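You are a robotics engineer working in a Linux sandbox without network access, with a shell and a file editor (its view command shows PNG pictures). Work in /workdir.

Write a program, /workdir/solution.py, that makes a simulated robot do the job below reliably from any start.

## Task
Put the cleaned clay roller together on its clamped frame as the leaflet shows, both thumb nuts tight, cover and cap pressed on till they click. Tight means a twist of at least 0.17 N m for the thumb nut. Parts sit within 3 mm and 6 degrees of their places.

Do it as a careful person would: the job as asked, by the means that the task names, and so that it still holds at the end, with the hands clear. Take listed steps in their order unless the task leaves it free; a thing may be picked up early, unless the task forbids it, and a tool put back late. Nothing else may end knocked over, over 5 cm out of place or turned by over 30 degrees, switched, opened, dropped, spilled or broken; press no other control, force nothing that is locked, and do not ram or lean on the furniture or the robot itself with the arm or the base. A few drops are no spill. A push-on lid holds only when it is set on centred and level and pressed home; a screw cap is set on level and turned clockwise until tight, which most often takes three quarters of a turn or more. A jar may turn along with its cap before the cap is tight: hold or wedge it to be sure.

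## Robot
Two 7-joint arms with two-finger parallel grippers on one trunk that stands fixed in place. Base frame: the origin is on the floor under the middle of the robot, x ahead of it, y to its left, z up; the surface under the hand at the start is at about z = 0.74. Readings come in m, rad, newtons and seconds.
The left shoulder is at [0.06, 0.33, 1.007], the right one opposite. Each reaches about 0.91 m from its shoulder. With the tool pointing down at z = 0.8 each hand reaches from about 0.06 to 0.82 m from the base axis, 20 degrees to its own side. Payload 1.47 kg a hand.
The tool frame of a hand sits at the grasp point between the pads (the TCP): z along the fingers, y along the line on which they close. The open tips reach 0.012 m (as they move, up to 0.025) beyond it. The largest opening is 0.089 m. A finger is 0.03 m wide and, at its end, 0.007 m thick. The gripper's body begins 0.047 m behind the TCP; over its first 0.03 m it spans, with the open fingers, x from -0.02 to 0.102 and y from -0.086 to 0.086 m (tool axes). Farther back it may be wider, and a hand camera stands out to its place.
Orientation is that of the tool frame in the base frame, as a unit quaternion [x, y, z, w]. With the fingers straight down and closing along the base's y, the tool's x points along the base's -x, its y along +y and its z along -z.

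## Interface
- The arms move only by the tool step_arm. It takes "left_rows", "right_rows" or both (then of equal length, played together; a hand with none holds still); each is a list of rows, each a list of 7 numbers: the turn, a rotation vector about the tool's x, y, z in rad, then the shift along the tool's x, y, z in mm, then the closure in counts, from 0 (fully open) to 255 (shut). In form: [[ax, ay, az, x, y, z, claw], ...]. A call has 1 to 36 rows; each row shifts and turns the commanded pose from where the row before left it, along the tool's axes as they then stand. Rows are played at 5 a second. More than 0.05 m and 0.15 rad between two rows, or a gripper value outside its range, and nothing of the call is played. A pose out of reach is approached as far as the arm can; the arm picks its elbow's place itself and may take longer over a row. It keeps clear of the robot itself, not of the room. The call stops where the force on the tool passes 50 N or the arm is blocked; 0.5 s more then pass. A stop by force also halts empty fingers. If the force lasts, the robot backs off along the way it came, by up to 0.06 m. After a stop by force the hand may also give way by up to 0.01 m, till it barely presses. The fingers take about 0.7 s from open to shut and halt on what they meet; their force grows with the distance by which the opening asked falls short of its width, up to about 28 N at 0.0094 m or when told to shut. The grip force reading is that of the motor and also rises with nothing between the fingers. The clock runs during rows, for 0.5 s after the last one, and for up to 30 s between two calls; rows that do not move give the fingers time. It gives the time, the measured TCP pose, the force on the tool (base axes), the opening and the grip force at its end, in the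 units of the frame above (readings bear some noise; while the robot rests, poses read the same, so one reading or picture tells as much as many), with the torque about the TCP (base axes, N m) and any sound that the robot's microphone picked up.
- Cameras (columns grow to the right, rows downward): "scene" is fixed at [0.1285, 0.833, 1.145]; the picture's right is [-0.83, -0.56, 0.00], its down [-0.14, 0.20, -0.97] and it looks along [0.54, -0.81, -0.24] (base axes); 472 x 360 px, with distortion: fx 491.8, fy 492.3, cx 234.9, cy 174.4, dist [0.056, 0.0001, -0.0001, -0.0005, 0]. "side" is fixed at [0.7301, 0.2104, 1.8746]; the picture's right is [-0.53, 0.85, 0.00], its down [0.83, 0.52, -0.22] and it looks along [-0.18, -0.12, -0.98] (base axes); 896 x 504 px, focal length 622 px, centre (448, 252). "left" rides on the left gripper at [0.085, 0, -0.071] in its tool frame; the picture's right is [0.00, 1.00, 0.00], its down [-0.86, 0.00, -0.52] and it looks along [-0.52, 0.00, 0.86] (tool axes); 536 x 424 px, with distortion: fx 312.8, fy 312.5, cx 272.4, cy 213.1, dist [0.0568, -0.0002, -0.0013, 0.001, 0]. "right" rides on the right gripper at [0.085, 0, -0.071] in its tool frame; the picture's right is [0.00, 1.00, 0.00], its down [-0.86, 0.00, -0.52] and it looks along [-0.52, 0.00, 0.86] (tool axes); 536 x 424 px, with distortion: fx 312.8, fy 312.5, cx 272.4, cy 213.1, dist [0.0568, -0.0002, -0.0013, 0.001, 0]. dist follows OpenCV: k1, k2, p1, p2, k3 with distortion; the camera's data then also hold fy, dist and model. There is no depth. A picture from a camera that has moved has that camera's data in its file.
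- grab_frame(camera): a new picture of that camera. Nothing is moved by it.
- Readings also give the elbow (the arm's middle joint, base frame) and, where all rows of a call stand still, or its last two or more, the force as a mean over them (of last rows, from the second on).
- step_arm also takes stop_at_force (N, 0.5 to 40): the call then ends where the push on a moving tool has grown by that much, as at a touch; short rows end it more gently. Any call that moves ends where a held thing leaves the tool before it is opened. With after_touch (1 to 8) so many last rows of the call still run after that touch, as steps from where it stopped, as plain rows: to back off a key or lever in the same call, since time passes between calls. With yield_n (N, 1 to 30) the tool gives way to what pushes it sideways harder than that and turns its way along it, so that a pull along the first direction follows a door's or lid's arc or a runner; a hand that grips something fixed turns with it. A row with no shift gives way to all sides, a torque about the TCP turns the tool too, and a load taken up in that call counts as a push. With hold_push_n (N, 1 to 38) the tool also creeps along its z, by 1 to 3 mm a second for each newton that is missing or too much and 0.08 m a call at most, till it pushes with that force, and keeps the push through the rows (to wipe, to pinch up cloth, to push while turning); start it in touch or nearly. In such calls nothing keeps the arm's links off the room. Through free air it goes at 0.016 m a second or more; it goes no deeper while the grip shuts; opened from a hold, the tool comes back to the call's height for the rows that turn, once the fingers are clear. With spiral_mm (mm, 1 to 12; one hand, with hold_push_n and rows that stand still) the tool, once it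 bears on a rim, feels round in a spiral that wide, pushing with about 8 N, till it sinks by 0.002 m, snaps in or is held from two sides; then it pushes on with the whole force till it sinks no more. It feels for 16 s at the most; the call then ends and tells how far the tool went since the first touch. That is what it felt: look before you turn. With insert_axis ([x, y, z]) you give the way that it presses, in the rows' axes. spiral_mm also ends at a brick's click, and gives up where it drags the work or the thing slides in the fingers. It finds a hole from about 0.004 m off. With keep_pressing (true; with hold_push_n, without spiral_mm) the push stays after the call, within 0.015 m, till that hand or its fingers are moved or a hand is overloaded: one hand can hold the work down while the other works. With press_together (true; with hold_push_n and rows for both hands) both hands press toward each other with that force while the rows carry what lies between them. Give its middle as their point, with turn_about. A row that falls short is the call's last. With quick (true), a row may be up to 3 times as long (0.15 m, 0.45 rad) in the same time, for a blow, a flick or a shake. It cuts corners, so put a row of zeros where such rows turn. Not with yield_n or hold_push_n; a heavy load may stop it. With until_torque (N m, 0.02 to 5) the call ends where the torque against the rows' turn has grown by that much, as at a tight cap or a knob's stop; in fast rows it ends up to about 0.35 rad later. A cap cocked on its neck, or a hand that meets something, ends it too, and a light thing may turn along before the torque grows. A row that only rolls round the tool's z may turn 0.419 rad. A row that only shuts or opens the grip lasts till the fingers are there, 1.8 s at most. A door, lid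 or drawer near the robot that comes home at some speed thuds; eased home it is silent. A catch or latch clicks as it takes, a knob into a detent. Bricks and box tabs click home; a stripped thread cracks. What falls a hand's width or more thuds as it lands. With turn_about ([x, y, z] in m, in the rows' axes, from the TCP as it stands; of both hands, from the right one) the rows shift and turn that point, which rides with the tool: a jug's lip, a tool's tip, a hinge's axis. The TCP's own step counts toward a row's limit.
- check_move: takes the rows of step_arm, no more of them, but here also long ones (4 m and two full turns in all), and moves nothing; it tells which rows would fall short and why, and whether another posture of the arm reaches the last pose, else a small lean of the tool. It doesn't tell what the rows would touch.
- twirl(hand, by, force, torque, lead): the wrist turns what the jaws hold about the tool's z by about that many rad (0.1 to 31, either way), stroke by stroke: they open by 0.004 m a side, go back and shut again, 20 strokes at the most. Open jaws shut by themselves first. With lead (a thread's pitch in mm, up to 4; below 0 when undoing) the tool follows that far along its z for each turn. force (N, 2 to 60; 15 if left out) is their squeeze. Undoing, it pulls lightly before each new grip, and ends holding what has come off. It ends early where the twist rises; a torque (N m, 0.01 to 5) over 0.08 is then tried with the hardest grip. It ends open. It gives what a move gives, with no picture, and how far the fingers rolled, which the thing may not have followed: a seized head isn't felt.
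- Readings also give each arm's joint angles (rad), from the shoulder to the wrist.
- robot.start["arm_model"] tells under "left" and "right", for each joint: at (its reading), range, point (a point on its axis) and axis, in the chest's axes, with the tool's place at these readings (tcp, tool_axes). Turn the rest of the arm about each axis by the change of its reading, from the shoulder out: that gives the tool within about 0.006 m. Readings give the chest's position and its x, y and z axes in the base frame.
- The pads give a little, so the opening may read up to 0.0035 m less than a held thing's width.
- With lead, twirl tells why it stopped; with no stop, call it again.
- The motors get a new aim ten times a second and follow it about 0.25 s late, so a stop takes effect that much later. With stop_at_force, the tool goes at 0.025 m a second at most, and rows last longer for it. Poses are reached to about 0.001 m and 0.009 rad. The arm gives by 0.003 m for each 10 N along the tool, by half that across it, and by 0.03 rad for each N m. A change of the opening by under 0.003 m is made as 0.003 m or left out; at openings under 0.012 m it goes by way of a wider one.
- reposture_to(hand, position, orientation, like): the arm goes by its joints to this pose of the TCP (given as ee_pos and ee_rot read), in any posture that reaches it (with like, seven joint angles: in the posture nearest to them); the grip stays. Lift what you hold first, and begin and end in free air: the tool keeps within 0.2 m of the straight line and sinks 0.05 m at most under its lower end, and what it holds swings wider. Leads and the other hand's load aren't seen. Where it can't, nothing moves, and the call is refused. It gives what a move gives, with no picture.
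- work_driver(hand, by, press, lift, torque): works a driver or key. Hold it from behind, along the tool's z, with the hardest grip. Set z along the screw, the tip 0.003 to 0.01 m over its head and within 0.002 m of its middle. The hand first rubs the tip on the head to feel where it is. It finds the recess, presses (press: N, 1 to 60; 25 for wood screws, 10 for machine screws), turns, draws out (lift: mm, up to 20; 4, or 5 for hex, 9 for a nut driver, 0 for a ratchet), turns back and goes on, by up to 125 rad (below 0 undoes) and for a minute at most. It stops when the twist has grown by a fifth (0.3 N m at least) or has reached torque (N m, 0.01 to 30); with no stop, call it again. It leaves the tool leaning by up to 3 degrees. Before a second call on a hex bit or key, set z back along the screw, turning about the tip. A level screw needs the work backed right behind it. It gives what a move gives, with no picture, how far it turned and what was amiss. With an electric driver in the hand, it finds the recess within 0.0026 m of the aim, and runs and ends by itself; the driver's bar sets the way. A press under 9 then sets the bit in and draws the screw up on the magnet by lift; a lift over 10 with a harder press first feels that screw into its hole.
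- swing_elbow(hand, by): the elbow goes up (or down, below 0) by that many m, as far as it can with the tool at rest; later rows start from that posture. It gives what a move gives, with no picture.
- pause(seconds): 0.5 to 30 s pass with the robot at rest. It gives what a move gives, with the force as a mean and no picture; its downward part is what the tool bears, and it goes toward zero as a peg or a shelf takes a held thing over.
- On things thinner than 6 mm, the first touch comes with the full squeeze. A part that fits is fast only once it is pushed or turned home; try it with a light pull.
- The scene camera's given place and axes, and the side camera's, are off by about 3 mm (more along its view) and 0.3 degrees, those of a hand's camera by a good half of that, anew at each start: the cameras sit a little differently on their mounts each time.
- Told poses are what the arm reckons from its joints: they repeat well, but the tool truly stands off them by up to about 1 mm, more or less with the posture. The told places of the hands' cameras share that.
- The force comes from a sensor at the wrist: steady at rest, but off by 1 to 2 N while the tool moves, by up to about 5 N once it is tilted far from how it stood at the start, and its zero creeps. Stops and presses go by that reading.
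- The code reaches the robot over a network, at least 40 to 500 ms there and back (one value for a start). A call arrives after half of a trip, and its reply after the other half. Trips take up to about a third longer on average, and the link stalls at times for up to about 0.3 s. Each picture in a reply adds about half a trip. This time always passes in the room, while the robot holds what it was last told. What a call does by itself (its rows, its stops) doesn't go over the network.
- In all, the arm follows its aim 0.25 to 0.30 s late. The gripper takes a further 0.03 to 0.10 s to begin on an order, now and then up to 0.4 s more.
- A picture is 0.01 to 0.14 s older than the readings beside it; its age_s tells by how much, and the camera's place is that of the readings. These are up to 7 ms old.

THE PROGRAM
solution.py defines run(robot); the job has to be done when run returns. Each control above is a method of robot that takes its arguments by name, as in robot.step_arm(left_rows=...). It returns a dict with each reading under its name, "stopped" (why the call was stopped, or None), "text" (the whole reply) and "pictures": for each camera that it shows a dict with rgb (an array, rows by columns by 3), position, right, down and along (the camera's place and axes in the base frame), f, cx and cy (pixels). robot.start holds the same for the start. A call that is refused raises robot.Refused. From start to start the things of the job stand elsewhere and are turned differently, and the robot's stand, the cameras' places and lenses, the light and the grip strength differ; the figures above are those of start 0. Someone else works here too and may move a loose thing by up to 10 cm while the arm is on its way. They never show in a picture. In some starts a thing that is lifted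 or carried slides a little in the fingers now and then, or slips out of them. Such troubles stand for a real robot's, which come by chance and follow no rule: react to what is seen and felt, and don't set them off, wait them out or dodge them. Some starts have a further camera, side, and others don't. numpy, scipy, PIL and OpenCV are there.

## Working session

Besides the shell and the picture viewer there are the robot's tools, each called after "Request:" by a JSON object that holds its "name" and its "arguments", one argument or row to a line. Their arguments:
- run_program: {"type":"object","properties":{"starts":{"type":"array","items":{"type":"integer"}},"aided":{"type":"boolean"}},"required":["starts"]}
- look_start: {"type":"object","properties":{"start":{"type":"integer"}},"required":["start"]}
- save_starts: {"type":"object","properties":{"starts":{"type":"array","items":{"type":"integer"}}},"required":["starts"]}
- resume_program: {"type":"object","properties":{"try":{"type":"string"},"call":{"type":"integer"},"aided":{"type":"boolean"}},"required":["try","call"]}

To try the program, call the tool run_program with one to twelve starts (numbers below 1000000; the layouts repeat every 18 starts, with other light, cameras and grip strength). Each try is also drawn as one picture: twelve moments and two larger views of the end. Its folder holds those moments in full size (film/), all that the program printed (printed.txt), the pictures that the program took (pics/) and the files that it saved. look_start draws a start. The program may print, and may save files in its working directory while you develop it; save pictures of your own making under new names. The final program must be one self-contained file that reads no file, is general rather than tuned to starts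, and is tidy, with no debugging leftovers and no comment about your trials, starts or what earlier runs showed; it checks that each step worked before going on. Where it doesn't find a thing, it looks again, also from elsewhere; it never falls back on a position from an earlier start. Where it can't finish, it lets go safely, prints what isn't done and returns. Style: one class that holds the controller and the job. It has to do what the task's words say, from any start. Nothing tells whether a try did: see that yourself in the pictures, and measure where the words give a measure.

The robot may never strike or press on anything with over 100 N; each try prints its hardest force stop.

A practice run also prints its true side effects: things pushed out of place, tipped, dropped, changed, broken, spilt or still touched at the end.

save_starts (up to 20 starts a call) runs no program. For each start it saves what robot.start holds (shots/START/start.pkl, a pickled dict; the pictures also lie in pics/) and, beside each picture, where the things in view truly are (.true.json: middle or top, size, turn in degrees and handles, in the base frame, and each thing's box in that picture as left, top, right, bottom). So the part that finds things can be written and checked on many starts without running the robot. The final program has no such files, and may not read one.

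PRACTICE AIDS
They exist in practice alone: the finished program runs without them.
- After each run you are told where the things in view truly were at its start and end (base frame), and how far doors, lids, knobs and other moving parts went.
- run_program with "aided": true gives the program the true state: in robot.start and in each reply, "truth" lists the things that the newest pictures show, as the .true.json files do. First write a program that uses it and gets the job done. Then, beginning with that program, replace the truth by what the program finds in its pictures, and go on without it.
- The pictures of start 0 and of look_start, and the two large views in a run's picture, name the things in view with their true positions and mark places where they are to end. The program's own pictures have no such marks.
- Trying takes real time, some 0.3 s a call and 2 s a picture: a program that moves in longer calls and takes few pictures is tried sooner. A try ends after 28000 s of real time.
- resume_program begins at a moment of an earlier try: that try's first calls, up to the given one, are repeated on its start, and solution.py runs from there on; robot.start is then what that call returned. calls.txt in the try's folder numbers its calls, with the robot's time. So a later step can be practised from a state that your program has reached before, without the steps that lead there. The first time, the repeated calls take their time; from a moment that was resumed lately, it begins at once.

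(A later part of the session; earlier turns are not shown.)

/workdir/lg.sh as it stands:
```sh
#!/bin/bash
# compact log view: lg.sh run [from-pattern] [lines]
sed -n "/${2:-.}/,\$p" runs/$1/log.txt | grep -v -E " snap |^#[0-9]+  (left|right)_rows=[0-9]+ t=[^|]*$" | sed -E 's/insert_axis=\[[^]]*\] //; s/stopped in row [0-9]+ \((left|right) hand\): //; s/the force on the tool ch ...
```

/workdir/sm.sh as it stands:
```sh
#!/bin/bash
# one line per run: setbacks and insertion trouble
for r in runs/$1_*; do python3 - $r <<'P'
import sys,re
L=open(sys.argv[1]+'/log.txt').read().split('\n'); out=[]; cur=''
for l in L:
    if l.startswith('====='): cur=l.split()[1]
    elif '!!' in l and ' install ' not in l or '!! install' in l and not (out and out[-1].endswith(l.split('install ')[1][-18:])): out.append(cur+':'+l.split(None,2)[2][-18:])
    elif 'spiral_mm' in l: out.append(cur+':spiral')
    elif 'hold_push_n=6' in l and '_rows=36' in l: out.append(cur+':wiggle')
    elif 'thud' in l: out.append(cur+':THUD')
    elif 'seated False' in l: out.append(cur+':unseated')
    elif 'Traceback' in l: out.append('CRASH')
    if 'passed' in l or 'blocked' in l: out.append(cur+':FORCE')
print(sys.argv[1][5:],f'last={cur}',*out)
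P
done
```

Request:
{"name": "run_program", "arguments": {
  "starts": [37,39,40,41,43,49,50,51,52,53],
  "aided": true
}}

```text
start 37: the program ran to its end; ended at 2192 s after 908 calls; force stops 0; side effects: none; picture: runs/019_start37/film.png
truly, at the start (base frame, m): roller bush middle [0.558, 0.189, 0.76], turned 47.0 degrees; long roller middle [0.51, 0.315, 0.83], turned -98.0 degrees; roller gear middle [0.664, -0.296, 0.748], turned -167.0 degrees; roller bush middle [0.711, 0.252, 0.748], turned 175.0 degrees; short roller middle [0.519, 0.382, 0.818], turned -98.0 degrees; roller gear middle [0.475, -0.037, 0.748], turned -142.0 degrees; spacer tube middle [0.528, 0.448, 0.815], turned -98.0 degrees; spacer tube middle [0.428, 0.461, 0.815], turned -98.0 degrees; roller side plate middle [0.632, -0.109, 0.753], turned 6.0 degrees; roller hand crank middle [0.452, 0.067, 0.761], turned 175.0 degrees; thumb nut middle [0.407, 0.186, 0.748], turned -160.0 degrees; thumb nut middle [0.492, -0.286, 0.748], turned -178.0 degrees; gear cover middle [0.696, 0.058, 0.75], turned -70.0 degrees; shaft cap middle [0.395, -0.168, 0.748], turned -136.0 degrees; roller parts board middle [0.469, 0.386, 0.76], turned -98.0 degrees
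truly, at the end (base frame, m): roller bush middle [0.608, 0.043, 0.769], turned -37.0 degrees; long roller middle [0.583, 0.043, 0.847], turned -90.0 degrees; roller gear middle [0.608, 0.043, 0.899], turned -165.0 degrees; roller bush middle [0.583, 0.043, 0.77], turned 130.0 degrees; short roller middle [0.608, 0.044, 0.835], turned -74.0 degrees; roller gear middle [0.583, 0.043, 0.899], turned -90.0 degrees; spacer tube middle [0.608, 0.097, 0.824], turned 165.0 degrees; spacer tube middle [0.582, 0.152, 0.824], turned -90.0 degrees; roller side plate middle [0.596, 0.094, 0.885], turned -90.0 degrees; roller hand crank middle [0.583, 0.016, 0.933], turned -91.0 degrees; thumb nut middle [0.608, 0.098, 0.899], turned -130.0 degrees; thumb nut middle [0.582, 0.152, 0.899], turned -120.0 degrees; gear cover middle [0.596, 0.043, 0.901], turned -90.0 degrees; shaft cap middle [0.583, 0.043, 0.93], turned 135.0 degrees; wrapped clay bar middle [0.485, -0.61, 0.749], turned -82.0 degrees; pink mailer left inner wall middle [0.5, -0.722, 0.741], turned to 0.0 degrees (shut 90.0, open 0.0)
truly, parts that move: pink mailer left inner wall turns from 90 (shut) to 0 (open) degrees: 0 at the start, 0 to 0 on the way, 0 at the end
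The bush needs another try: it has slipped out.
The thumb nut needs another try: it has slipped out.
The thumb nut needs another try: it has slipped out.
The gear needs another try: it has slipped out.
The cover needs another try: it has slipped out.
The crank needs another try: it has slipped out.
The cap needs another try: it has slipped out.
The clay roller is put together.

start 39: the program ran to its end; ended at 2536 s after 924 calls; force stops 0; side effects: mill rest was pushed out of place; picture: runs/019_start39/film.png
truly, at the start (base frame, m): roller bush middle [0.762, -0.043, 0.748], turned 133.0 degrees; long roller middle [0.632, 0.233, 0.83], turned -60.0 degrees; roller gear middle [0.543, -0.133, 0.748], turned 90.0 degrees; roller bush middle [0.496, -0.042, 0.748], turned -179.0 degrees; short roller middle [0.599, 0.291, 0.818], turned -60.0 degrees; roller gear middle [0.718, -0.177, 0.748], turned 148.0 degrees; spacer tube middle [0.565, 0.349, 0.815], turned -60.0 degrees; spacer tube middle [0.479, 0.3, 0.815], turned -60.0 degrees; roller side plate middle [0.524, -0.364, 0.746], turned 23.0 degrees; roller hand crank middle [0.457, -0.257, 0.761], turned -165.0 degrees; thumb nut middle [0.764, 0.022, 0.748], turned 130.0 degrees; thumb nut middle [0.518, -0.206, 0.748], turned 89.0 degrees; gear cover middle [0.604, -0.264, 0.75], turned -101.0 degrees; shaft cap middle [0.518, 0.045, 0.748], turned -79.0 degrees; roller parts board middle [0.556, 0.264, 0.76], turned -60.0 degrees; cheek rest middle [0.71, -0.285, 0.746], turned -90.0 degrees
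truly, at the end (base frame, m): roller bush middle [0.657, -0.057, 0.769], turned 179.0 degrees; long roller middle [0.633, -0.057, 0.847], turned 4.0 degrees; roller gear middle [0.633, -0.057, 0.899], turned 2.0 degrees; roller bush middle [0.633, -0.057, 0.769], turned 149.0 degrees; short roller middle [0.657, -0.057, 0.835], turned -168.0 degrees; roller gear middle [0.658, -0.057, 0.899], turned -76.0 degrees; spacer tube middle [0.632, 0.052, 0.824], turned -45.0 degrees; spacer tube middle [0.658, -0.002, 0.824], turned -90.0 degrees; roller side plate middle [0.645, -0.006, 0.885], turned -90.0 degrees; roller hand crank middle [0.634, -0.083, 0.933], turned -89.0 degrees; thumb nut middle [0.658, -0.002, 0.899], turned -109.0 degrees; thumb nut middle [0.632, 0.052, 0.899], turned 121.0 degrees; gear cover middle [0.645, -0.057, 0.901], turned -90.0 degrees; shaft cap middle [0.633, -0.057, 0.93], turned 36.0 degrees; wrapped clay bar middle [0.535, -0.71, 0.749], turned -82.0 degrees; candle packet middle [0.645, -0.71, 0.749], turned -100.0 degrees
The bush needs another try: it has slipped out.
The bush needs another try: it has slipped out.
The thumb nut needs another try: it has slipped out.
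The thumb nut needs another try: it has slipped out.
The thumb nut needs another try: it has slipped out.
The thumb nut needs another try: a closer look does not show it.
The thumb nut needs another try: it has slipped out.
The thumb nut needs another try: it is not where it was seen.
The gear needs another try: it has slipped out.
The gear needs another try: it is not where it was seen.
The cover needs another try: it has slipped out.
The crank needs another try: it has slipped out.
The crank needs another try: a closer look does not show it.
The crank needs another try: it has slipped out.
The cap needs another try: it has slipped out.
The clay roller is put together.

start 40: the program ran to its end; ended at 1681 s after 626 calls; force stops 0; side effects: none; picture: runs/019_start40/film.png
truly, at the start (base frame, m): roller bush middle [0.515, -0.002, 0.748], turned 115.0 degrees; long roller middle [0.663, 0.326, 0.83], turned -72.0 degrees; roller gear middle [0.438, -0.089, 0.748], turned -129.0 degrees; roller bush middle [0.689, 0.166, 0.748], turned -69.0 degrees; short roller middle [0.643, 0.389, 0.818], turned -72.0 degrees; roller gear middle [0.558, -0.161, 0.748], turned 87.0 degrees; spacer tube middle [0.622, 0.453, 0.815], turned -72.0 degrees; spacer tube middle [0.527, 0.423, 0.815], turned -72.0 degrees; roller side plate middle [0.696, -0.193, 0.758], turned -76.0 degrees; roller hand crank middle [0.517, -0.253, 0.761], turned -47.0 degrees; thumb nut middle [0.437, -0.15, 0.748], turned 95.0 degrees; thumb nut middle [0.509, 0.187, 0.748], turned -120.0 degrees; gear cover middle [0.422, 0.042, 0.75], turned -130.0 degrees; shaft cap middle [0.432, 0.134, 0.748], turned 120.0 degrees
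truly, at the end (base frame, m): roller bush middle [0.608, -0.007, 0.769], turned 176.0 degrees; long roller middle [0.583, -0.007, 0.847], turned -179.0 degrees; roller gear middle [0.608, -0.007, 0.899], turned -74.0 degrees; roller bush middle [0.583, -0.007, 0.77], turned 158.0 degrees; short roller middle [0.608, -0.008, 0.835], turned -165.0 degrees; roller gear middle [0.583, -0.007, 0.899], turned 1.0 degrees; spacer tube middle [0.582, 0.102, 0.824], turned 0.0 degrees; spacer tube middle [0.608, 0.048, 0.824], turned 60.0 degrees; roller side plate middle [0.595, 0.044, 0.885], turned -90.0 degrees; roller hand crank middle [0.584, -0.033, 0.933], turned -90.0 degrees; thumb nut middle [0.582, 0.102, 0.899], turned 30.0 degrees; thumb nut middle [0.608, 0.048, 0.899], turned -160.0 degrees; gear cover middle [0.595, -0.007, 0.901], turned -90.0 degrees; shaft cap middle [0.583, -0.007, 0.93], turned -130.0 degrees; wrapped clay bar middle [0.485, -0.66, 0.749], turned -82.0 degrees; candle packet middle [0.595, -0.66, 0.749], turned -100.0 degrees
The thumb nut needs another try: it has slipped out.
The gear needs another try: it has slipped out.
The cap needs another try: it has slipped out.
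The clay roller is put together.

start 41: the program ran to its end; ended at 2281 s after 684 calls; force stops 0; side effects: none; picture: runs/019_start41/film.png
truly, at the start (base frame, m): roller bush middle [0.662, 0.094, 0.748], turned -39.0 degrees; long roller middle [0.497, 0.2, 0.83], turned -96.0 degrees; roller gear middle [0.349, -0.318, 0.748], turned -117.0 degrees; roller bush middle [0.404, -0.048, 0.748], turned 64.0 degrees; short roller middle [0.504, 0.266, 0.818], turned -96.0 degrees; roller gear middle [0.367, -0.174, 0.748], turned -140.0 degrees; spacer tube middle [0.512, 0.333, 0.815], turned -96.0 degrees; spacer tube middle [0.412, 0.344, 0.815], turned -96.0 degrees; roller side plate middle [0.612, -0.251, 0.757], turned 40.0 degrees; roller hand crank middle [0.421, -0.315, 0.761], turned -94.0 degrees; thumb nut middle [0.375, -0.105, 0.748], turned 94.0 degrees; thumb nut middle [0.395, 0.12, 0.748], turned 164.0 degrees; gear cover middle [0.636, -0.045, 0.75], turned 18.0 degrees; shaft cap middle [0.664, -0.111, 0.748], turned 150.0 degrees; roller parts board middle [0.454, 0.269, 0.76], turned -96.0 degrees
truly, at the end (base frame, m): roller bush middle [0.533, -0.057, 0.77], turned -149.0 degrees; long roller middle [0.532, -0.057, 0.847], turned -80.0 degrees; roller gear middle [0.557, -0.057, 0.899], turned -75.0 degrees; roller bush middle [0.557, -0.057, 0.769], turned 147.0 degrees; short roller middle [0.557, -0.057, 0.835], turned 20.0 degrees; roller gear middle [0.532, -0.057, 0.899], turned 6.0 degrees; spacer tube middle [0.558, -0.002, 0.824], turned -120.0 degrees; spacer tube middle [0.532, 0.052, 0.824], turned 165.0 degrees; roller side plate middle [0.545, -0.006, 0.885], turned -91.0 degrees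; roller hand crank middle [0.421, -0.315, 0.761], turned -94.0 degrees; thumb nut middle [0.532, 0.052, 0.899], turned -53.0 degrees; thumb nut middle [0.558, -0.002, 0.899], turned 154.0 degrees; gear cover middle [0.635, -0.005, 0.75], turned 156.0 degrees; shaft cap middle [0.664, -0.111, 0.748], turned 150.0 degrees; roller leaflet middle [0.836, 0.049, 0.873], turned -97.0 degrees; cheek rest middle [0.61, -0.285, 0.746], turned -90.0 degrees
The thumb nut needs another try: it has slipped out.
The cover needs another try: it has slipped out.
The cover needs another try: it does not go in.
The cover needs another try: it does not go in.
The cover needs another try: it does not go in.
ABORT time

start 43: the program ran to its end; ended at 1238 s after 507 calls; force stops 0; side effects: none; picture: runs/019_start43/film.png
truly, at the start (base frame, m): roller bush middle [0.557, 0.101, 0.748], turned 157.0 degrees; long roller middle [0.508, 0.167, 0.83], turned -65.0 degrees; roller gear middle [0.419, -0.354, 0.748], turned -41.0 degrees; roller bush middle [0.28, 0.129, 0.748], turned 1.0 degrees; short roller middle [0.48, 0.228, 0.818], turned -65.0 degrees; roller gear middle [0.541, -0.47, 0.748], turned 64.0 degrees; spacer tube middle [0.452, 0.289, 0.815], turned -65.0 degrees; spacer tube middle [0.361, 0.247, 0.815], turned -65.0 degrees; roller side plate middle [0.516, -0.228, 0.746], turned -177.0 degrees; roller hand crank middle [0.627, -0.016, 0.761], turned -73.0 degrees; thumb nut middle [0.379, 0.026, 0.748], turned -177.0 degrees; thumb nut middle [0.469, -0.313, 0.748], turned -9.0 degrees; gear cover middle [0.401, -0.432, 0.75], turned -88.0 degrees; shaft cap middle [0.335, -0.027, 0.748], turned 155.0 degrees; roller parts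 board middle [0.435, 0.205, 0.76], turned -65.0 degrees; cheek rest middle [0.56, -0.335, 0.746], turned -90.0 degrees
truly, at the end (base frame, m): roller bush middle [0.508, -0.107, 0.77], turned -60.0 degrees; long roller middle [0.424, 0.046, 0.751], turned 180.0 degrees; roller gear middle [0.419, -0.354, 0.748], turned -41.0 degrees; roller bush middle [0.483, -0.108, 0.77], turned -59.0 degrees; short roller middle [0.471, 0.251, 0.818], turned -73.0 degrees; roller gear middle [0.541, -0.47, 0.748], turned 64.0 degrees; spacer tube middle [0.451, 0.315, 0.815], turned -73.0 degrees; spacer tube middle [0.355, 0.285, 0.815], turned -72.0 degrees; roller side plate middle [0.516, -0.228, 0.746], turned -177.0 degrees; roller hand crank middle [0.627, -0.016, 0.761], turned -73.0 degrees; thumb nut middle [0.379, 0.026, 0.748], turned -177.0 degrees; thumb nut middle [0.469, -0.313, 0.748], turned -9.0 degrees; gear cover middle [0.401, -0.432, 0.75], turned -88.0 degrees; shaft cap middle [0.335, -0.027, 0.748], turned 155.0 degrees; clay beaker middle [0.865, -0.5, 0.785], turned -90.0 degrees; roller leaflet middle [0.785, -0.177, 0.873], turned -85.0 degrees
The bush needs another try: it is not where it was seen.
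The long roller needs another try: it has slipped out.
The long roller needs another try: it does not go in.
The long roller needs another try: a closer look does not show it.
The long roller needs another try: a closer look does not show it.
The long roller needs another try: a closer look does not show it.
The long roller needs another try: a closer look does not show it.
The long roller needs another try: a closer look does not show it.
The long roller needs another try: a closer look does not show it.
ABORT hunts

start 49: the program ran to its end; ended at 1680 s after 742 calls; force stops 0; side effects: none; picture: runs/019_start49/film.png
truly, at the start (base frame, m): roller bush middle [0.429, 0.359, 0.748], turned 116.0 degrees; long roller middle [0.65, 0.386, 0.83], turned -64.0 degrees; roller gear middle [0.421, 0.119, 0.748], turned 34.0 degrees; roller bush middle [0.385, 0.379, 0.748], turned 162.0 degrees; short roller middle [0.621, 0.446, 0.818], turned -64.0 degrees; roller gear middle [0.459, -0.024, 0.748], turned -146.0 degrees; spacer tube middle [0.592, 0.506, 0.815], turned -64.0 degrees; spacer tube middle [0.502, 0.463, 0.815], turned -64.0 degrees; roller side plate middle [0.685, -0.192, 0.758], turned 75.0 degrees; roller hand crank middle [0.444, -0.281, 0.761], turned 106.0 degrees; thumb nut middle [0.724, 0.047, 0.748], turned 97.0 degrees; thumb nut middle [0.553, -0.008, 0.748], turned -74.0 degrees; gear cover middle [0.716, 0.149, 0.75], turned 10.0 degrees; shaft cap middle [0.563, -0.064, 0.748], turned -30.0 degrees; cheek rest middle [0.668, -0.162, 0.746], turned -104.0 degrees; roller parts board middle [0.577, 0.422, 0.76], turned -64.0 degrees
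truly, at the end (base frame, m): roller bush middle [0.608, 0.093, 0.77], turned -138.0 degrees; long roller middle [0.424, -0.567, 0.751], turned -123.0 degrees; roller gear middle [0.421, 0.119, 0.748], turned 34.0 degrees; roller bush middle [0.582, 0.093, 0.77], turned 125.0 degrees; short roller middle [0.69, 0.069, 0.76], turned 91.0 degrees; roller gear middle [0.459, -0.024, 0.748], turned -146.0 degrees; spacer tube middle [0.592, 0.506, 0.815], turned -64.0 degrees; spacer tube middle [0.502, 0.463, 0.815], turned -64.0 degrees; roller side plate middle [0.685, -0.192, 0.758], turned 75.0 degrees; roller hand crank middle [0.444, -0.281, 0.761], turned 106.0 degrees; thumb nut middle [0.724, 0.044, 0.748], turned 97.0 degrees; thumb nut middle [0.553, -0.008, 0.748], turned -74.0 degrees; gear cover middle [0.742, 0.139, 0.75], turned -6.0 degrees; shaft cap middle [0.563, -0.064, 0.748], turned -30.0 degrees; roller leaflet middle [0.859, 0.162, 0.873], turned -90.0 degrees; cheek rest middle [0.668, -0.162, 0.746], turned -104.0 degrees
truly, parts that move: pink mailer left inner wall turns from 90 (shut) to 0 (open) degrees: 0 at the start, 0 to 0 on the way, 0 at the end; pink mailer left wall top turns from 90 (shut) to 0 (open) degrees: 0 at the start, 0 to 0 on the way, 0 at the end; pink mailer left front ear turns from 90 (shut) to 0 (open) degrees: -0 at the start, -0 to -0 on the way, -0 at the end; pink mailer left outer wall turns from 90 (shut) to 0 (open) degrees: -0 at the start, -0 to -0 on the way, -0 at the end
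The short roller needs another try: it has slipped out.
The short roller needs another try: it is out of reach.
The short roller needs another try: a closer look does not show it.
The short roller needs another try: it does not seem to be home.
The short roller needs another try: a closer look does not show it.
The short roller needs another try: a closer look does not show it.
The short roller needs another try: it does not go in.
The short roller needs another try: a closer look does not show it.
The short roller needs another try: no way leads there.
The short roller needs another try: it is out of reach.
ABORT hunts

start 50: the program ran to its end; ended at 1978 s after 832 calls; force stops 0; side effects: none; picture: runs/019_start50/film.png
truly, at the start (base frame, m): roller bush middle [0.457, 0.343, 0.748], turned 57.0 degrees; long roller middle [0.752, 0.29, 0.83], turned -82.0 degrees; roller gear middle [0.536, -0.095, 0.748], turned -179.0 degrees; roller bush middle [0.699, 0.014, 0.76], turned -147.0 degrees; short roller middle [0.743, 0.356, 0.818], turned -82.0 degrees; roller gear middle [0.425, -0.045, 0.748], turned 66.0 degrees; spacer tube middle [0.733, 0.423, 0.815], turned -82.0 degrees; spacer tube middle [0.634, 0.408, 0.815], turned -82.0 degrees; roller side plate middle [0.547, -0.29, 0.746], turned 152.0 degrees; roller hand crank middle [0.472, 0.033, 0.761], turned -167.0 degrees; thumb nut middle [0.548, 0.07, 0.748], turned 69.0 degrees; thumb nut middle [0.485, 0.215, 0.748], turned 69.0 degrees; gear cover middle [0.732, -0.08, 0.75], turned -37.0 degrees; shaft cap middle [0.486, 0.118, 0.748], turned -7.0 degrees
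truly, at the end (base frame, m): roller bush middle [0.632, 0.043, 0.769], turned -3.0 degrees; long roller middle [0.632, 0.044, 0.847], turned 13.0 degrees; roller gear middle [0.536, -0.095, 0.748], turned -179.0 degrees; roller bush middle [0.658, 0.042, 0.77], turned -116.0 degrees; short roller middle [0.813, 0.184, 0.751], turned -1.0 degrees; roller gear middle [0.425, -0.045, 0.748], turned 66.0 degrees; spacer tube middle [0.733, 0.423, 0.815], turned -82.0 degrees; spacer tube middle [0.634, 0.409, 0.815], turned -82.0 degrees; roller side plate middle [0.547, -0.29, 0.746], turned 152.0 degrees; roller hand crank middle [0.472, 0.033, 0.761], turned -167.0 degrees; thumb nut middle [0.548, 0.07, 0.748], turned 69.0 degrees; thumb nut middle [0.485, 0.215, 0.748], turned 69.0 degrees; gear cover middle [0.732, -0.08, 0.75], turned -37.0 degrees; shaft cap middle [0.486, 0.118, 0.748], turned -7.0 degrees; roller parts board middle [0.694, 0.347, 0.76], turned -82.0 degrees; roller leaflet middle [0.927, 0.131, 0.873], turned -87.0 degrees
truly, parts that move: pink mailer left inner wall turns from 90 (shut) to 0 (open) degrees: 0 at the start, 0 to 0 on the way, 0 at the end; pink mailer left front ear turns from 90 (shut) to 0 (open) degrees: -0 at the start, -0 to -0 on the way, -0 at the end
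The long roller needs another try: it has slipped out.
The long roller needs another try: a closer look does not show it.
The long roller needs another try: a closer look does not show it.
The long roller needs another try: it is out of reach.
The long roller needs another try: a closer look does not show it.
The long roller needs another try: a closer look does not show it.
The long roller needs another try: it is out of reach.
The long roller needs another try: a closer look does not show it.
The long roller needs another try: a closer look does not show it.
The short roller needs another try: it has slipped out.
The short roller needs another try: a closer look does not show it.
The short roller needs another try: a closer look does not show it.
The short roller needs another try: a closer look does not show it.
The short roller needs another try: a closer look does not show it.
The short roller needs another try: a closer look does not show it.
The short roller needs another try: a closer look does not show it.
The short roller needs another try: a closer look does not show it.
The short roller needs another try: a closer look does not show it.
The short roller needs another try: a closer look does not show it.
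ABORT hunts

start 51: the program ran to its end; ended at 727 s after 349 calls; force stops 0; side effects: none; picture: runs/019_start51/film.png
truly, at the start (base frame, m): roller bush middle [0.466, 0.153, 0.748], turned -113.0 degrees; long roller middle [0.63, 0.173, 0.83], turned -88.0 degrees; roller gear middle [0.471, -0.326, 0.748], turned 127.0 degrees; roller bush middle [0.635, 0.0, 0.76], turned -6.0 degrees; short roller middle [0.628, 0.24, 0.818], turned -88.0 degrees; roller gear middle [0.467, -0.137, 0.748], turned 91.0 degrees; spacer tube middle [0.626, 0.307, 0.815], turned -88.0 degrees; spacer tube middle [0.526, 0.304, 0.815], turned -88.0 degrees; roller side plate middle [0.766, -0.391, 0.746], turned 83.0 degrees; roller hand crank middle [0.482, -0.024, 0.761], turned 96.0 degrees; thumb nut middle [0.459, -0.201, 0.748], turned -27.0 degrees; thumb nut middle [0.732, -0.034, 0.748], turned -150.0 degrees; gear cover middle [0.591, -0.214, 0.75], turned -169.0 degrees; shaft cap middle [0.632, -0.485, 0.748], turned 85.0 degrees
truly, at the end (base frame, m): roller bush middle [0.582, -0.107, 0.769], turned -141.0 degrees; long roller middle [0.582, -0.107, 0.847], turned 91.0 degrees; roller gear middle [0.471, -0.326, 0.748], turned 127.0 degrees; roller bush middle [0.607, -0.107, 0.769], turned 120.0 degrees; short roller middle [0.607, -0.107, 0.835], turned -167.0 degrees; roller gear middle [0.467, -0.137, 0.748], turned 91.0 degrees; spacer tube middle [0.607, -0.052, 0.824], turned 13.0 degrees; spacer tube middle [0.582, 0.002, 0.824], turned 135.0 degrees; roller side plate middle [0.595, -0.056, 0.885], turned -90.0 degrees; roller hand crank middle [0.482, -0.024, 0.761], turned 96.0 degrees; thumb nut middle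 [0.459, -0.201, 0.748], turned -27.0 degrees; thumb nut middle [0.732, -0.034, 0.748], turned -150.0 degrees; gear cover middle [0.591, -0.214, 0.75], turned -169.0 degrees; shaft cap middle [0.632, -0.485, 0.748], turned 85.0 degrees; roller leaflet middle [0.91, -0.017, 0.873], turned -95.0 degrees; roller parts board middle [0.578, 0.236, 0.76], turned -88.0 degrees
The short roller needs another try: it does not seem to be home.
The spacer tube needs another try: it has slipped out.
The side plate needs another try: it has slipped out.
ABORT long mode done

start 52: the program ran to its end; ended at 3549 s after 1311 calls; force stops 0; side effects: mill drive on the floor; mill crank on the floor; picture: runs/019_start52/film.png
truly, at the start (base frame, m): roller bush middle [0.536, -0.192, 0.76], turned -109.0 degrees; long roller middle [0.626, 0.044, 0.83], turned -94.0 degrees; roller gear middle [0.4, -0.312, 0.748], turned -28.0 degrees; roller bush middle [0.717, 0.033, 0.748], turned 129.0 degrees; short roller middle [0.631, 0.111, 0.818], turned -94.0 degrees; roller gear middle [0.385, -0.388, 0.748], turned -134.0 degrees; spacer tube middle [0.636, 0.178, 0.815], turned -94.0 degrees; spacer tube middle [0.536, 0.185, 0.815], turned -94.0 degrees; roller side plate middle [0.738, -0.503, 0.754], turned 104.0 degrees; roller hand crank middle [0.413, -0.151, 0.761], turned 111.0 degrees; thumb nut middle [0.465, -0.316, 0.748], turned 100.0 degrees; thumb nut middle [0.738, -0.066, 0.748], turned -33.0 degrees; gear cover middle [0.727, -0.166, 0.75], turned -34.0 degrees; shaft cap middle [0.5, -0.587, 0.748], turned -84.0 degrees; roller parts board middle [0.581, 0.112, 0.76], turned -94.0 degrees
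truly, at the end (base frame, m): roller bush middle [0.607, -0.207, 0.769], turned -60.0 degrees; long roller middle [-0.169, -0.272, 0.011], turned -92.0 degrees; roller gear middle [0.4, -0.312, 0.748], turned -28.0 degrees; roller bush middle [0.583, -0.207, 0.77], turned -161.0 degrees; short roller middle [0.607, -0.207, 0.835], turned 114.0 degrees; roller gear middle [0.385, -0.388, 0.748], turned -134.0 degrees; spacer tube middle [0.608, -0.152, 0.824], turned -135.0 degrees; spacer tube middle [0.581, -0.098, 0.824], turned 16.0 degrees; roller side plate middle [0.595, -0.156, 0.885], turned -90.0 degrees; roller hand crank middle [0.559, -0.347, 0.021], turned -37.0 degrees; thumb nut middle [0.465, -0.316, 0.748], turned 100.0 degrees; thumb nut middle [0.738, -0.066, 0.748], turned -33.0 degrees; gear cover middle [0.727, -0.166, 0.75], turned -34.0 degrees; shaft cap middle [0.5, -0.587, 0.748], turned -84.0 degrees; roller leaflet middle [0.897, -0.152, 0.873], turned -86.0 degrees; roller parts board middle [0.581, 0.112, 0.76], turned -94.0 degrees
The long roller needs another try: it has slipped out.
The long roller needs another try: it does not seem to be home.
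The long roller needs another try: a closer look does not show it.
The long roller needs another try: it does not go in.
The long roller needs another try: it does not go in.
The long roller needs another try: it does not go in.
The long roller needs another try: it does not go in.
The short roller needs another try: it has slipped out.
The short roller needs another try: a closer look does not show it.
The short roller needs another try: it is out of reach.
The short roller needs another try: it does not go in.
The short roller needs another try: it does not go in.
The short roller needs another try: a closer look does not show it.
The short roller needs another try: it is out of reach.
The short roller needs another try: it is out of reach.
The short roller needs another try: it is out of reach.
The short roller needs another try: a closer look does not show it.
The short roller needs another try: it does not go in.
The short roller needs another try: it does not go in.
The short roller needs another try: it does not go in.
The spacer tube needs another try: it has slipped out.
The side plate needs another try: it is not where it was seen.
The side plate needs another try: it has slipped out.
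ABORT long mode done

start 53: the program ran to its end; ended at 2360 s after 754 calls; force stops 1, the hardest at 50 N; side effects: mill nut on the floor; picture: runs/019_start53/film.png
truly, at the start (base frame, m): roller bush middle [0.461, 0.338, 0.748], turned -149.0 degrees; long roller middle [0.683, 0.341, 0.83], turned -94.0 degrees; roller gear middle [0.745, -0.049, 0.748], turned -33.0 degrees; roller bush middle [0.775, 0.297, 0.748], turned -123.0 degrees; short roller middle [0.687, 0.408, 0.818], turned -94.0 degrees; roller gear middle [0.516, -0.219, 0.748], turned -82.0 degrees; spacer tube middle [0.692, 0.475, 0.815], turned -94.0 degrees; spacer tube middle [0.592, 0.482, 0.815], turned -94.0 degrees; roller side plate middle [0.681, -0.344, 0.746], turned -166.0 degrees; roller hand crank middle [0.547, -0.092, 0.761], turned -11.0 degrees; thumb nut middle [0.557, 0.162, 0.748], turned 56.0 degrees; thumb nut middle [0.457, 0.256, 0.748], turned -99.0 degrees; gear cover middle [0.806, 0.005, 0.75], turned -1.0 degrees; shaft cap middle [0.442, 0.124, 0.748], turned -56.0 degrees; roller parts board middle [0.637, 0.409, 0.76], turned -94.0 degrees
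truly, at the end (base frame, m): roller bush middle [0.632, 0.043, 0.77], turned 31.0 degrees; long roller middle [0.633, 0.043, 0.847], turned 150.0 degrees; roller gear middle [0.745, -0.049, 0.748], turned -33.0 degrees; roller bush middle [0.658, 0.043, 0.769], turned -123.0 degrees; short roller middle [0.658, 0.043, 0.835], turned -15.0 degrees; roller gear middle [0.516, -0.219, 0.748], turned -82.0 degrees; spacer tube middle [0.658, 0.098, 0.824], turned -120.0 degrees; spacer tube middle [0.632, 0.152, 0.824], turned 121.0 degrees; roller side plate middle [0.646, 0.094, 0.885], turned -90.0 degrees; roller hand crank middle [0.547, -0.092, 0.761], turned -11.0 degrees; thumb nut middle [0.658, 0.098, 0.899], turned -139.0 degrees; thumb nut middle [-3.371, 1.087, 0.013], turned 171.0 degrees; gear cover middle [0.489, 0.007, 0.75], turned 0.0 degrees; shaft cap middle [0.442, 0.124, 0.748], turned -56.0 degrees; wrapped clay bar middle [0.535, -0.61, 0.749], turned -82.0 degrees; pink mailer left inner wall middle [0.55, -0.722, 0.741], turned to 0.0 degrees (shut 90.0, open 0.0)
truly, parts that move: pink mailer left inner wall turns from 90 (shut) to 0 (open) degrees: 0 at the start, 0 to 0 on the way, 0 at the end
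The thumb nut needs another try: it has slipped out.
The thumb nut needs another try: the arm was stopped on its way.
The thumb nut needs another try: the arm was stopped on its way.
The thumb nut needs another try: it has slipped out.
The thumb nut needs another try: a closer look does not show it.
The thumb nut needs another try: it is out of reach.
The thumb nut needs another try: a closer look does not show it.
The thumb nut needs another try: it is out of reach.
The thumb nut needs another try: a closer look does not show it.
The thumb nut needs another try: a closer look does not show it.
The thumb nut needs another try: it is out of reach.
The thumb nut needs another try: a closer look does not show it.
The thumb nut needs another try: a closer look does not show it.
The thumb nut needs another try: a closer look does not show it.
The thumb nut needs another try: a closer look does not show it.
The thumb nut needs another try: a closer look does not show it.
The thumb nut needs another try: a closer look does not show it.
The thumb nut needs another try: a closer look does not show it.
The thumb nut needs another try: a closer look does not show it.
The thumb nut needs another try: a closer look does not show it.
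The thumb nut needs another try: a closer look does not show it.
The thumb nut needs another try: a closer look does not show it.
The thumb nut needs another try: it is out of reach.
The thumb nut needs another try: it is out of reach.
The thumb nut needs another try: it is out of reach.
The thumb nut needs another try: a closer look does not show it.
The thumb nut needs another try: a closer look does not show it.
The thumb nut needs another try: it is out of reach.
The thumb nut needs another try: a closer look does not show it.
Stopped: the thumb nut could not be fitted. Not fitted: thumb nut, gear, gear, cover, crank, cap
```

```bash
cd /workdir; ./sm.sh 019 | cut -c1-700; grep -E "YAW|MODE" runs/019*/log.txt; ./lg.sh 019_start41 "===== 9 gear" 130 | grep -v -E "weigh|examine" | cut -c1-200
```

```text
019_start37 last=13 0:THUD 0:it has slipped out 0:it has slipped out 7:THUD 7:it has slipped out 7:it has slipped out 8:it has slipped out 8:it has slipped out 10:THUD 10:it has slipped out 10:it has slipped out 11:it has slipped out 11:it has slipped out 12:it has slipped out 12:it has slipped out 13:it has slipped out 13:it has slipped out
019_start39 last=13 0:THUD 0:it has slipped out 0:it has slipped out 1:it has slipped out 1:it has slipped out 3:spiral 4:spiral 7:it has slipped out 7:it has slipped out 7:it has slipped out 7:it has slipped out 7:THUD 7:it has slipped out 7:it has slipped out 7:k does not show it 8:it has slipped out 8:it has slipped out 8: where it was seen 8: where it was seen 9:THUD 9:it has slipped out 9:it has slipped out 9:spiral 10: where it was seen 10: where it was seen 11:it has slipped out 11:it has slipped out 12:THUD 12:it has slipped out 12:it has slipped out 12:k does not show it 12:it has slipped out 12:it has slipped out 13:it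 has slipped out 13:it has slipped out
019_start40 last=13 8:it has slipped out 8:it has slipped out 9:it has slipped out 9:it has slipped out 13:THUD 13:it has slipped out 13:it has slipped out
019_start41 last=11 7:THUD 7:it has slipped out 7:it has slipped out 9:spiral 9:wiggle 10:spiral 11:THUD 11:it has slipped out 11:it has slipped out 11:spiral 11:wiggle 11:spiral 11:wiggle 11:spiral 11:wiggle 11:spiral 11:wiggle 11:spiral 11:wiggle 11:spiral 11:wiggle 11:it does not go in 11:spiral 11:wiggle 11:spiral 11:wiggle 11:spiral 11:wiggle 11:spiral 11:wiggle 11:spiral 11:wiggle 11:spiral 11:wiggle 11:it does not go in 11:it has slipped out 11:it has slipped out 11:spiral 11:wiggle 11:spiral 11:wiggle 11:spiral 11:wiggle 11:spiral 11:wiggle 11:spiral 11:wiggle 11:spiral 11:wiggle 11:it does not go in
019_start43 last=2 0: where it was seen 0: where it was seen 2:it has slipped out 2:it has slipped out 2:it does not go in 2:spiral 2:k does not show it 2:k does not show it 2:k does not show it 2:k does not show it 2:k does not show it 2:k does not show it
019_start49 last=3 3:THUD 3:it has slipped out 3:it has slipped out 3:none 3:it is out of reach 3:it is out of reach 3:k does not show it 3:spiral 3:wiggle 3:spiral 3:wiggle 3:spiral 3:wiggle 3:spiral 3:wiggle 3:unseated 3:ot seem to be home 3:k does not show it 3:k does not show it 3:it does not go in 3:k does not show it 3:spiral 3:wiggle 3:spiral 3:wiggle 3:no way leads there 3:no way leads there 3:none 3:it is out of reach 3:it is out of reach
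019_start50 last=3 1:spiral 2:it has slipped out 2:it has slipped out 2:k does not show it 2:k does not show it 2:none 2:it is out of reach 2:it is out of reach 2:k does not show it 2:k does not show it 2:none 2:it is out of reach 2:it is out of reach 2:k does not show it 2:k does not show it 3:it has slipped out 3:it has slipped out 3:k does not show it 3:k does not show it 3:k does not show it 3:k does not show it 3:k does not show it 3:k does not show it 3:k does not show it 3:k does not show it 3:k does not show it
019_start51 last=6 3:spiral 3:unseated 3:ot seem to be home 4:it has slipped out 4:it has slipped out 6:it has slipped out 6:it has slipped out 6:spiral
019_start52 last=6 2:it has slipped out 2:it has slipped out 2:spiral 2:wiggle 2:unseated 2:ot seem to be home 2:k does not show it 2:it does not go in 3:THUD 3:it has slipped out 3:it has slipped out 3:k does not show it 3:none 3:it is out of reach 3:it is out of reach 3:spiral 3:it does not go in 3:k does not show it 3:none 3:it is out of reach 3:it is out of reach 3:none 3:it is out of reach 3:it is out of reach 3:none 3:it is out of reach 3:it is out of reach 3:k does not show it 3:spiral 3:spiral 3:it does not go in 3:spiral 3:wiggle 3:spiral 3:wiggle 3:THUD 5:it has slipped out 5:it has slipped out 6: where it was seen 6: where it was seen 6:it has slipped out 6:it has slipped out
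019_start53 last=8 6:spiral 7:THUD 7:it has slipped out 7:it has slipped out 7:stopped on its way 7:FORCE 7:stopped on its way 8:it has slipped out 8:it has slipped out 8:k does not show it 8:none 8:it is out of reach 8:it is out of reach 8:k does not show it 8:none 8:it is out of reach 8:it is out of reach 8:k does not show it 8:k does not show it 8:none 8:it is out of reach 8:it is out of reach 8:k does not show it 8:k does not show it 8:k does not show it 8:k does not show it 8:k does not show it 8:k does not show it 8:k does not show it 8:k does not show it 8:k does not show it 8:k does not show it 8:k does not show it 8:none 8:it is out of reach 8:it is out of reach 8:none 8:it is out o
runs/019_start37/log.txt:MODE long False
runs/019_start39/log.txt:MODE long False
runs/019_start40/log.txt:MODE long False
runs/019_start41/log.txt:YAW 2 -30
runs/019_start41/log.txt:YAW 3 15
runs/019_start41/log.txt:MODE long False
runs/019_start43/log.txt:MODE long True
runs/019_start49/log.txt:MODE long True
runs/019_start50/log.txt:MODE long True
runs/019_start51/log.txt:MODE long True
runs/019_start52/log.txt:MODE long True
runs/019_start53/log.txt:YAW 2 -30
runs/019_start53/log.txt:YAW 3 -30
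runs/019_start53/log.txt:MODE long False
===== 9 gear seen t 1114.7 adv 12 03:19
 plan left 0.5 final w 18.0 tilt [0, 0] yaw [55, -165] tip [-0. 0. 7.5] 0s
 recheck ERR [-0.07 0.37 -0.12] yaw 0.2 lean 0.2 true tilt 0 foot 0
#360 r8 saf=7 t=1127.4 [ 367.1 -173.3 797.5] F [-0.1, -0.6, 0.5] w 27.7
 recheck ERR [ 0.04 0.37 -0.12] yaw 0.1 lean 0.2 true tilt 0 foot 0
#364 r10 saf=7.0 t=1134.3 [ 367.3 -174. 772.5] F [0.1, -0.3, 0.6] w 27.7
 lower left 0.0
 fit gear 0.52 d[-0.37 0.04 -0.03] w[ 0.01 -0.01 0.19]
 fit gear 0.29 d[-0.52 0.07 -0.03] w[ 0.01 0.01 -0.01]
 fit gear 0.39 d[-0.53 0.01 -0.04] w[-0.01 0.05 1.92]
 fit gear 0.35 d[-0.52 0.01 -0.03] w[ 0.01 0.08 -1.89]
 fit gear 0.28 d[-0.51 0.02 -0.03] w[ 0. 0.05 -0.76]
 inhand ERR [0.18 0.53 0.31] yaw -0.1 lean 0.4 true tilt 0 foot 0
 fit gear 0.31 d[0.02 0.01 0.07] w[-0.01 0.03 0.95]
 fit gear 0.23 d[-0. -0.01 -0.09] w[ 0.01 -0. -1.32]
 fit gear 0.44 d[ 0.03 -0.05 0.07] w[-0.04 -0.22 2.03]
 fit gear 0.44 d[ 0.03 0.05 -0.02] w[ 0.06 -0.32 -3.01]
 fit gear 0.27 d[0.02 0.04 0.11] w[ 0.02 -0.07 -0.76]
 fit gear 0.47 d[ 0.03 -0.12 0.36] w[-0.08 -0.25 3.04]
 inhand ERR [-0.36 -0.27 -0.1 ] yaw -1.8 lean 0.5 true tilt 1 foot 212
 fit frame 0.70 d[ 0.28 0.06 -0. ] w[ 0.01 -0. -0.01]
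#376 r19 saf=7.0 t=1161.8 [532.9 -57.1 959. ] F [-0.2, -0.2, 0.7] w 17.6 | TOUCH
 lower left 44.2
#377 r3 hold_push_n=12 spiral_mm=3 t=1171.0 [531.1 -56.3 958.8] F [-0.4, 0.4, 2.2] w 17.6 | the left tool went since the first touch: [-0.0022, 0.0009, -0.0001] it sank and bears again, or is held fro
#378 r17 saf=7.0 t=1172.8 [531. -56.4 958.8] F [-0.2, 0.1, 1.2] w 17.6 | TOUCH
 lower left 44.0
#379 r36 hold_push_n=6 t=1180.9 [531. -56.5 948.7] F [0.2, 0.0, 2.9] w 17.6
#380 r14 saf=7.0 t=1183.9 [531.2 -56.8 923.3] F [0.1, -0.1, 0.5] w 17.6 | TOUCH
 lower left 8.5
 fit gear 0.57 d[-0.76 0.76 -0.21] w[ 0.15 -0.1 -1.28]
 fit gear 0.36 d[-0.69 0.8 -0.18] w[-0.09 -0.02 0.44]
 fit gear 0.23 d[-0.01 0.33 0.02] w[ 0.03 -0. -0.56]
 fit gear 0.15 d[-0.24 -0.42 -0.1 ] w[-0.13 0.03 2.47]
 seated True [-0.78 -0.75 -0.21] [ 50.45 -12.73 150.38] yaw -1.3 lean 0.2 ERR [-0.43 0.65 -0.68] yaw -0.4 lean 0.1 true tilt 0 foot 151
===== 10 gear seen t 1187.8 adv 13 03:21
 plan right 0.9 final w 18.0 tilt [0, 0] yaw [-42, 0] tip [-1.3 -4.8 7.5] 0s
 recheck ERR [ 0.46 0.06 -0.13] yaw 0.3 lean 0.1 true tilt 0 foot 0
#391 r8 saf=7 t=1211.5 [ 353.6 -320.9 797.4] F [0.4, 0.0, 0.2] w 27.7
 recheck ERR [ 0.54 -0.01 -0.14] yaw 0.2 lean 0.1 true tilt 0 foot 0
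#397 r10 saf=7.0 t=1223.2 [ 352.9 -321.2 772.3] F [0.1, 0.0, -0.1] w 27.7
 lower left -0.2
 fit gear 0.44 d[ 0.75 -0.08 0.02] w[ 0. 0.03 -0.61]
 fit gear 0.21 d[ 0.74 -0.26 0.02] w[-0.03 -0.11 -0.33]
 fit gear 0.28 d[ 0.61 -0.14 0.01] w[-0.02 0.02 0.88]
 fit gear 0.36 d[0.66 0.32 0.01] w[ 0.09 -0. -5. ]
 fit gear 0.25 d[ 0.53 -0.11 0.01] w[ 0.01 -0.07 -3.07]
 inhand ERR [0.15 0.01 0.16] yaw -0.4 lean 0.2 true tilt 0 foot 0
 fit gear 0.52 d[-0.01 -0.03 -0.1 ] w[-0. 0.03 -0.54]
 fit gear 0.34 d[ 0.01 -0.09 0.14] w[-0.04 -0.05 1.21]
 fit gear 0.32 d[ 0. 0.08 -0.25] w[0.02 0.01 1.77]
 fit gear 0.37 d[ 0.01 -0.09 -0.29] w[-0.04 -0.07 1.12]
 fit gear 0.38 d[-0. -0.08 -0.37] w[-0.03 0.16 -1.8 ]
 fit gear 0.32 d[-0. 0. -0.38] w[ 0.01 0.06 -1.42]
 inhand ERR [ 0.13 0.5 -0.32] yaw -1.0 lean 0.2 true tilt 0 foot 189
 fit frame 0.52 d[ 0.65 -0.31 -0.03] w[ 0.01 -0.01 0.05]
#407 r12 saf=7.0 t=1241.0 [564.2 -56.2 934.9] F [0.0, -0.1, 0.6] w 17.9 | TOUCH
 lower left 20.0
#408 r3 hold_push_n=12 spiral_mm=3 t=1248.3 [563.3 -57.1 922.7] F [0.4, 0.3, 0.4] w 17.9 | the right tool went since the first touch: [-0.0011, -0.0007, -0.0119] it sank and bears again, or is held fr
#409 r6 saf=7.0 t=1250.0 [563.8 -56.7 922.7] F [0.1, 0.1, 0.5] w 17.9 | TOUCH
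 lower left 7.8
 fit gear 0.52 d[ 0.25 0.31 -0.03] w[0.14 0.05 4.35]
 fit gear 0.27 d[ 0.55 -0.11 -0.17] w[0.09 0.04 1.29]
 fit gear 0.23 d[ 0.13 0.07 -0.03] w[0.02 0.02 0.27]
 fit gear 0.16 d[-0.2 -0.45 0.06] w[0.05 0.07 0.57]
 seated True [ 0.26 -0.32 -0.02] [ 50.83 13.36 150.57] yaw -160.5 lean 0.1 ERR [ 0.67 0.22 -0.54] yaw -0.7 lean 0.2 true tilt 0 foot 151
===== 11 cover seen t 1254.0 adv 14 03:22
 plan right 3.9 final w 62 tilt [0, 0] yaw [17, -90] tip [10. -0. 8.] 1s
 recheck ERR [ 1. -0.11 0.2 ] yaw -0.4 lean 0.1 true tilt 0 foot 0
#417 r8 saf=7 t=1263.8 [646.4 -42.1 793.1] F [0.0, 0.1, 0.2] w 70.8
 recheck ERR [0.93 0.01 0.13] yaw -0.6 lean 0.1 true tilt 0 foot 0
#423 r10 saf=7.0 t=1274.1 [645.7 -41.8 767.3] F [0.2, 0.0, 0.1] w 70.8
 lower left -0.9
 fit cover 0.49 d[-0.4 0.01 -0.03] w[ 0.01 -0.07 -0.25]
 inhand ERR [ 0.47 -0.16 0.57] yaw -0.7 lean 0.3 true tilt 0 foot 0
 INJECT drop at [618.36 -48.92 945.09]
#429 r14 t=1285.2 [604.1 -53.1 966.8] F [0.1, 0.0, 0.1] w 78.4 q [29, 28, -3, 80, 2, 72, 52] | heard: thud
 !! inspect_load it has slipped out
 !! carry it has slipped out
 !! install it has slipped out
===== 11 cover lost t 1294.5 adv 15 03:23
 found cover [638.51 -5.61 740.02] ERR [-1.5 0.39 0.32] yaw -179.8 lean 0.1 true tilt 180 foot 0 7s
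```

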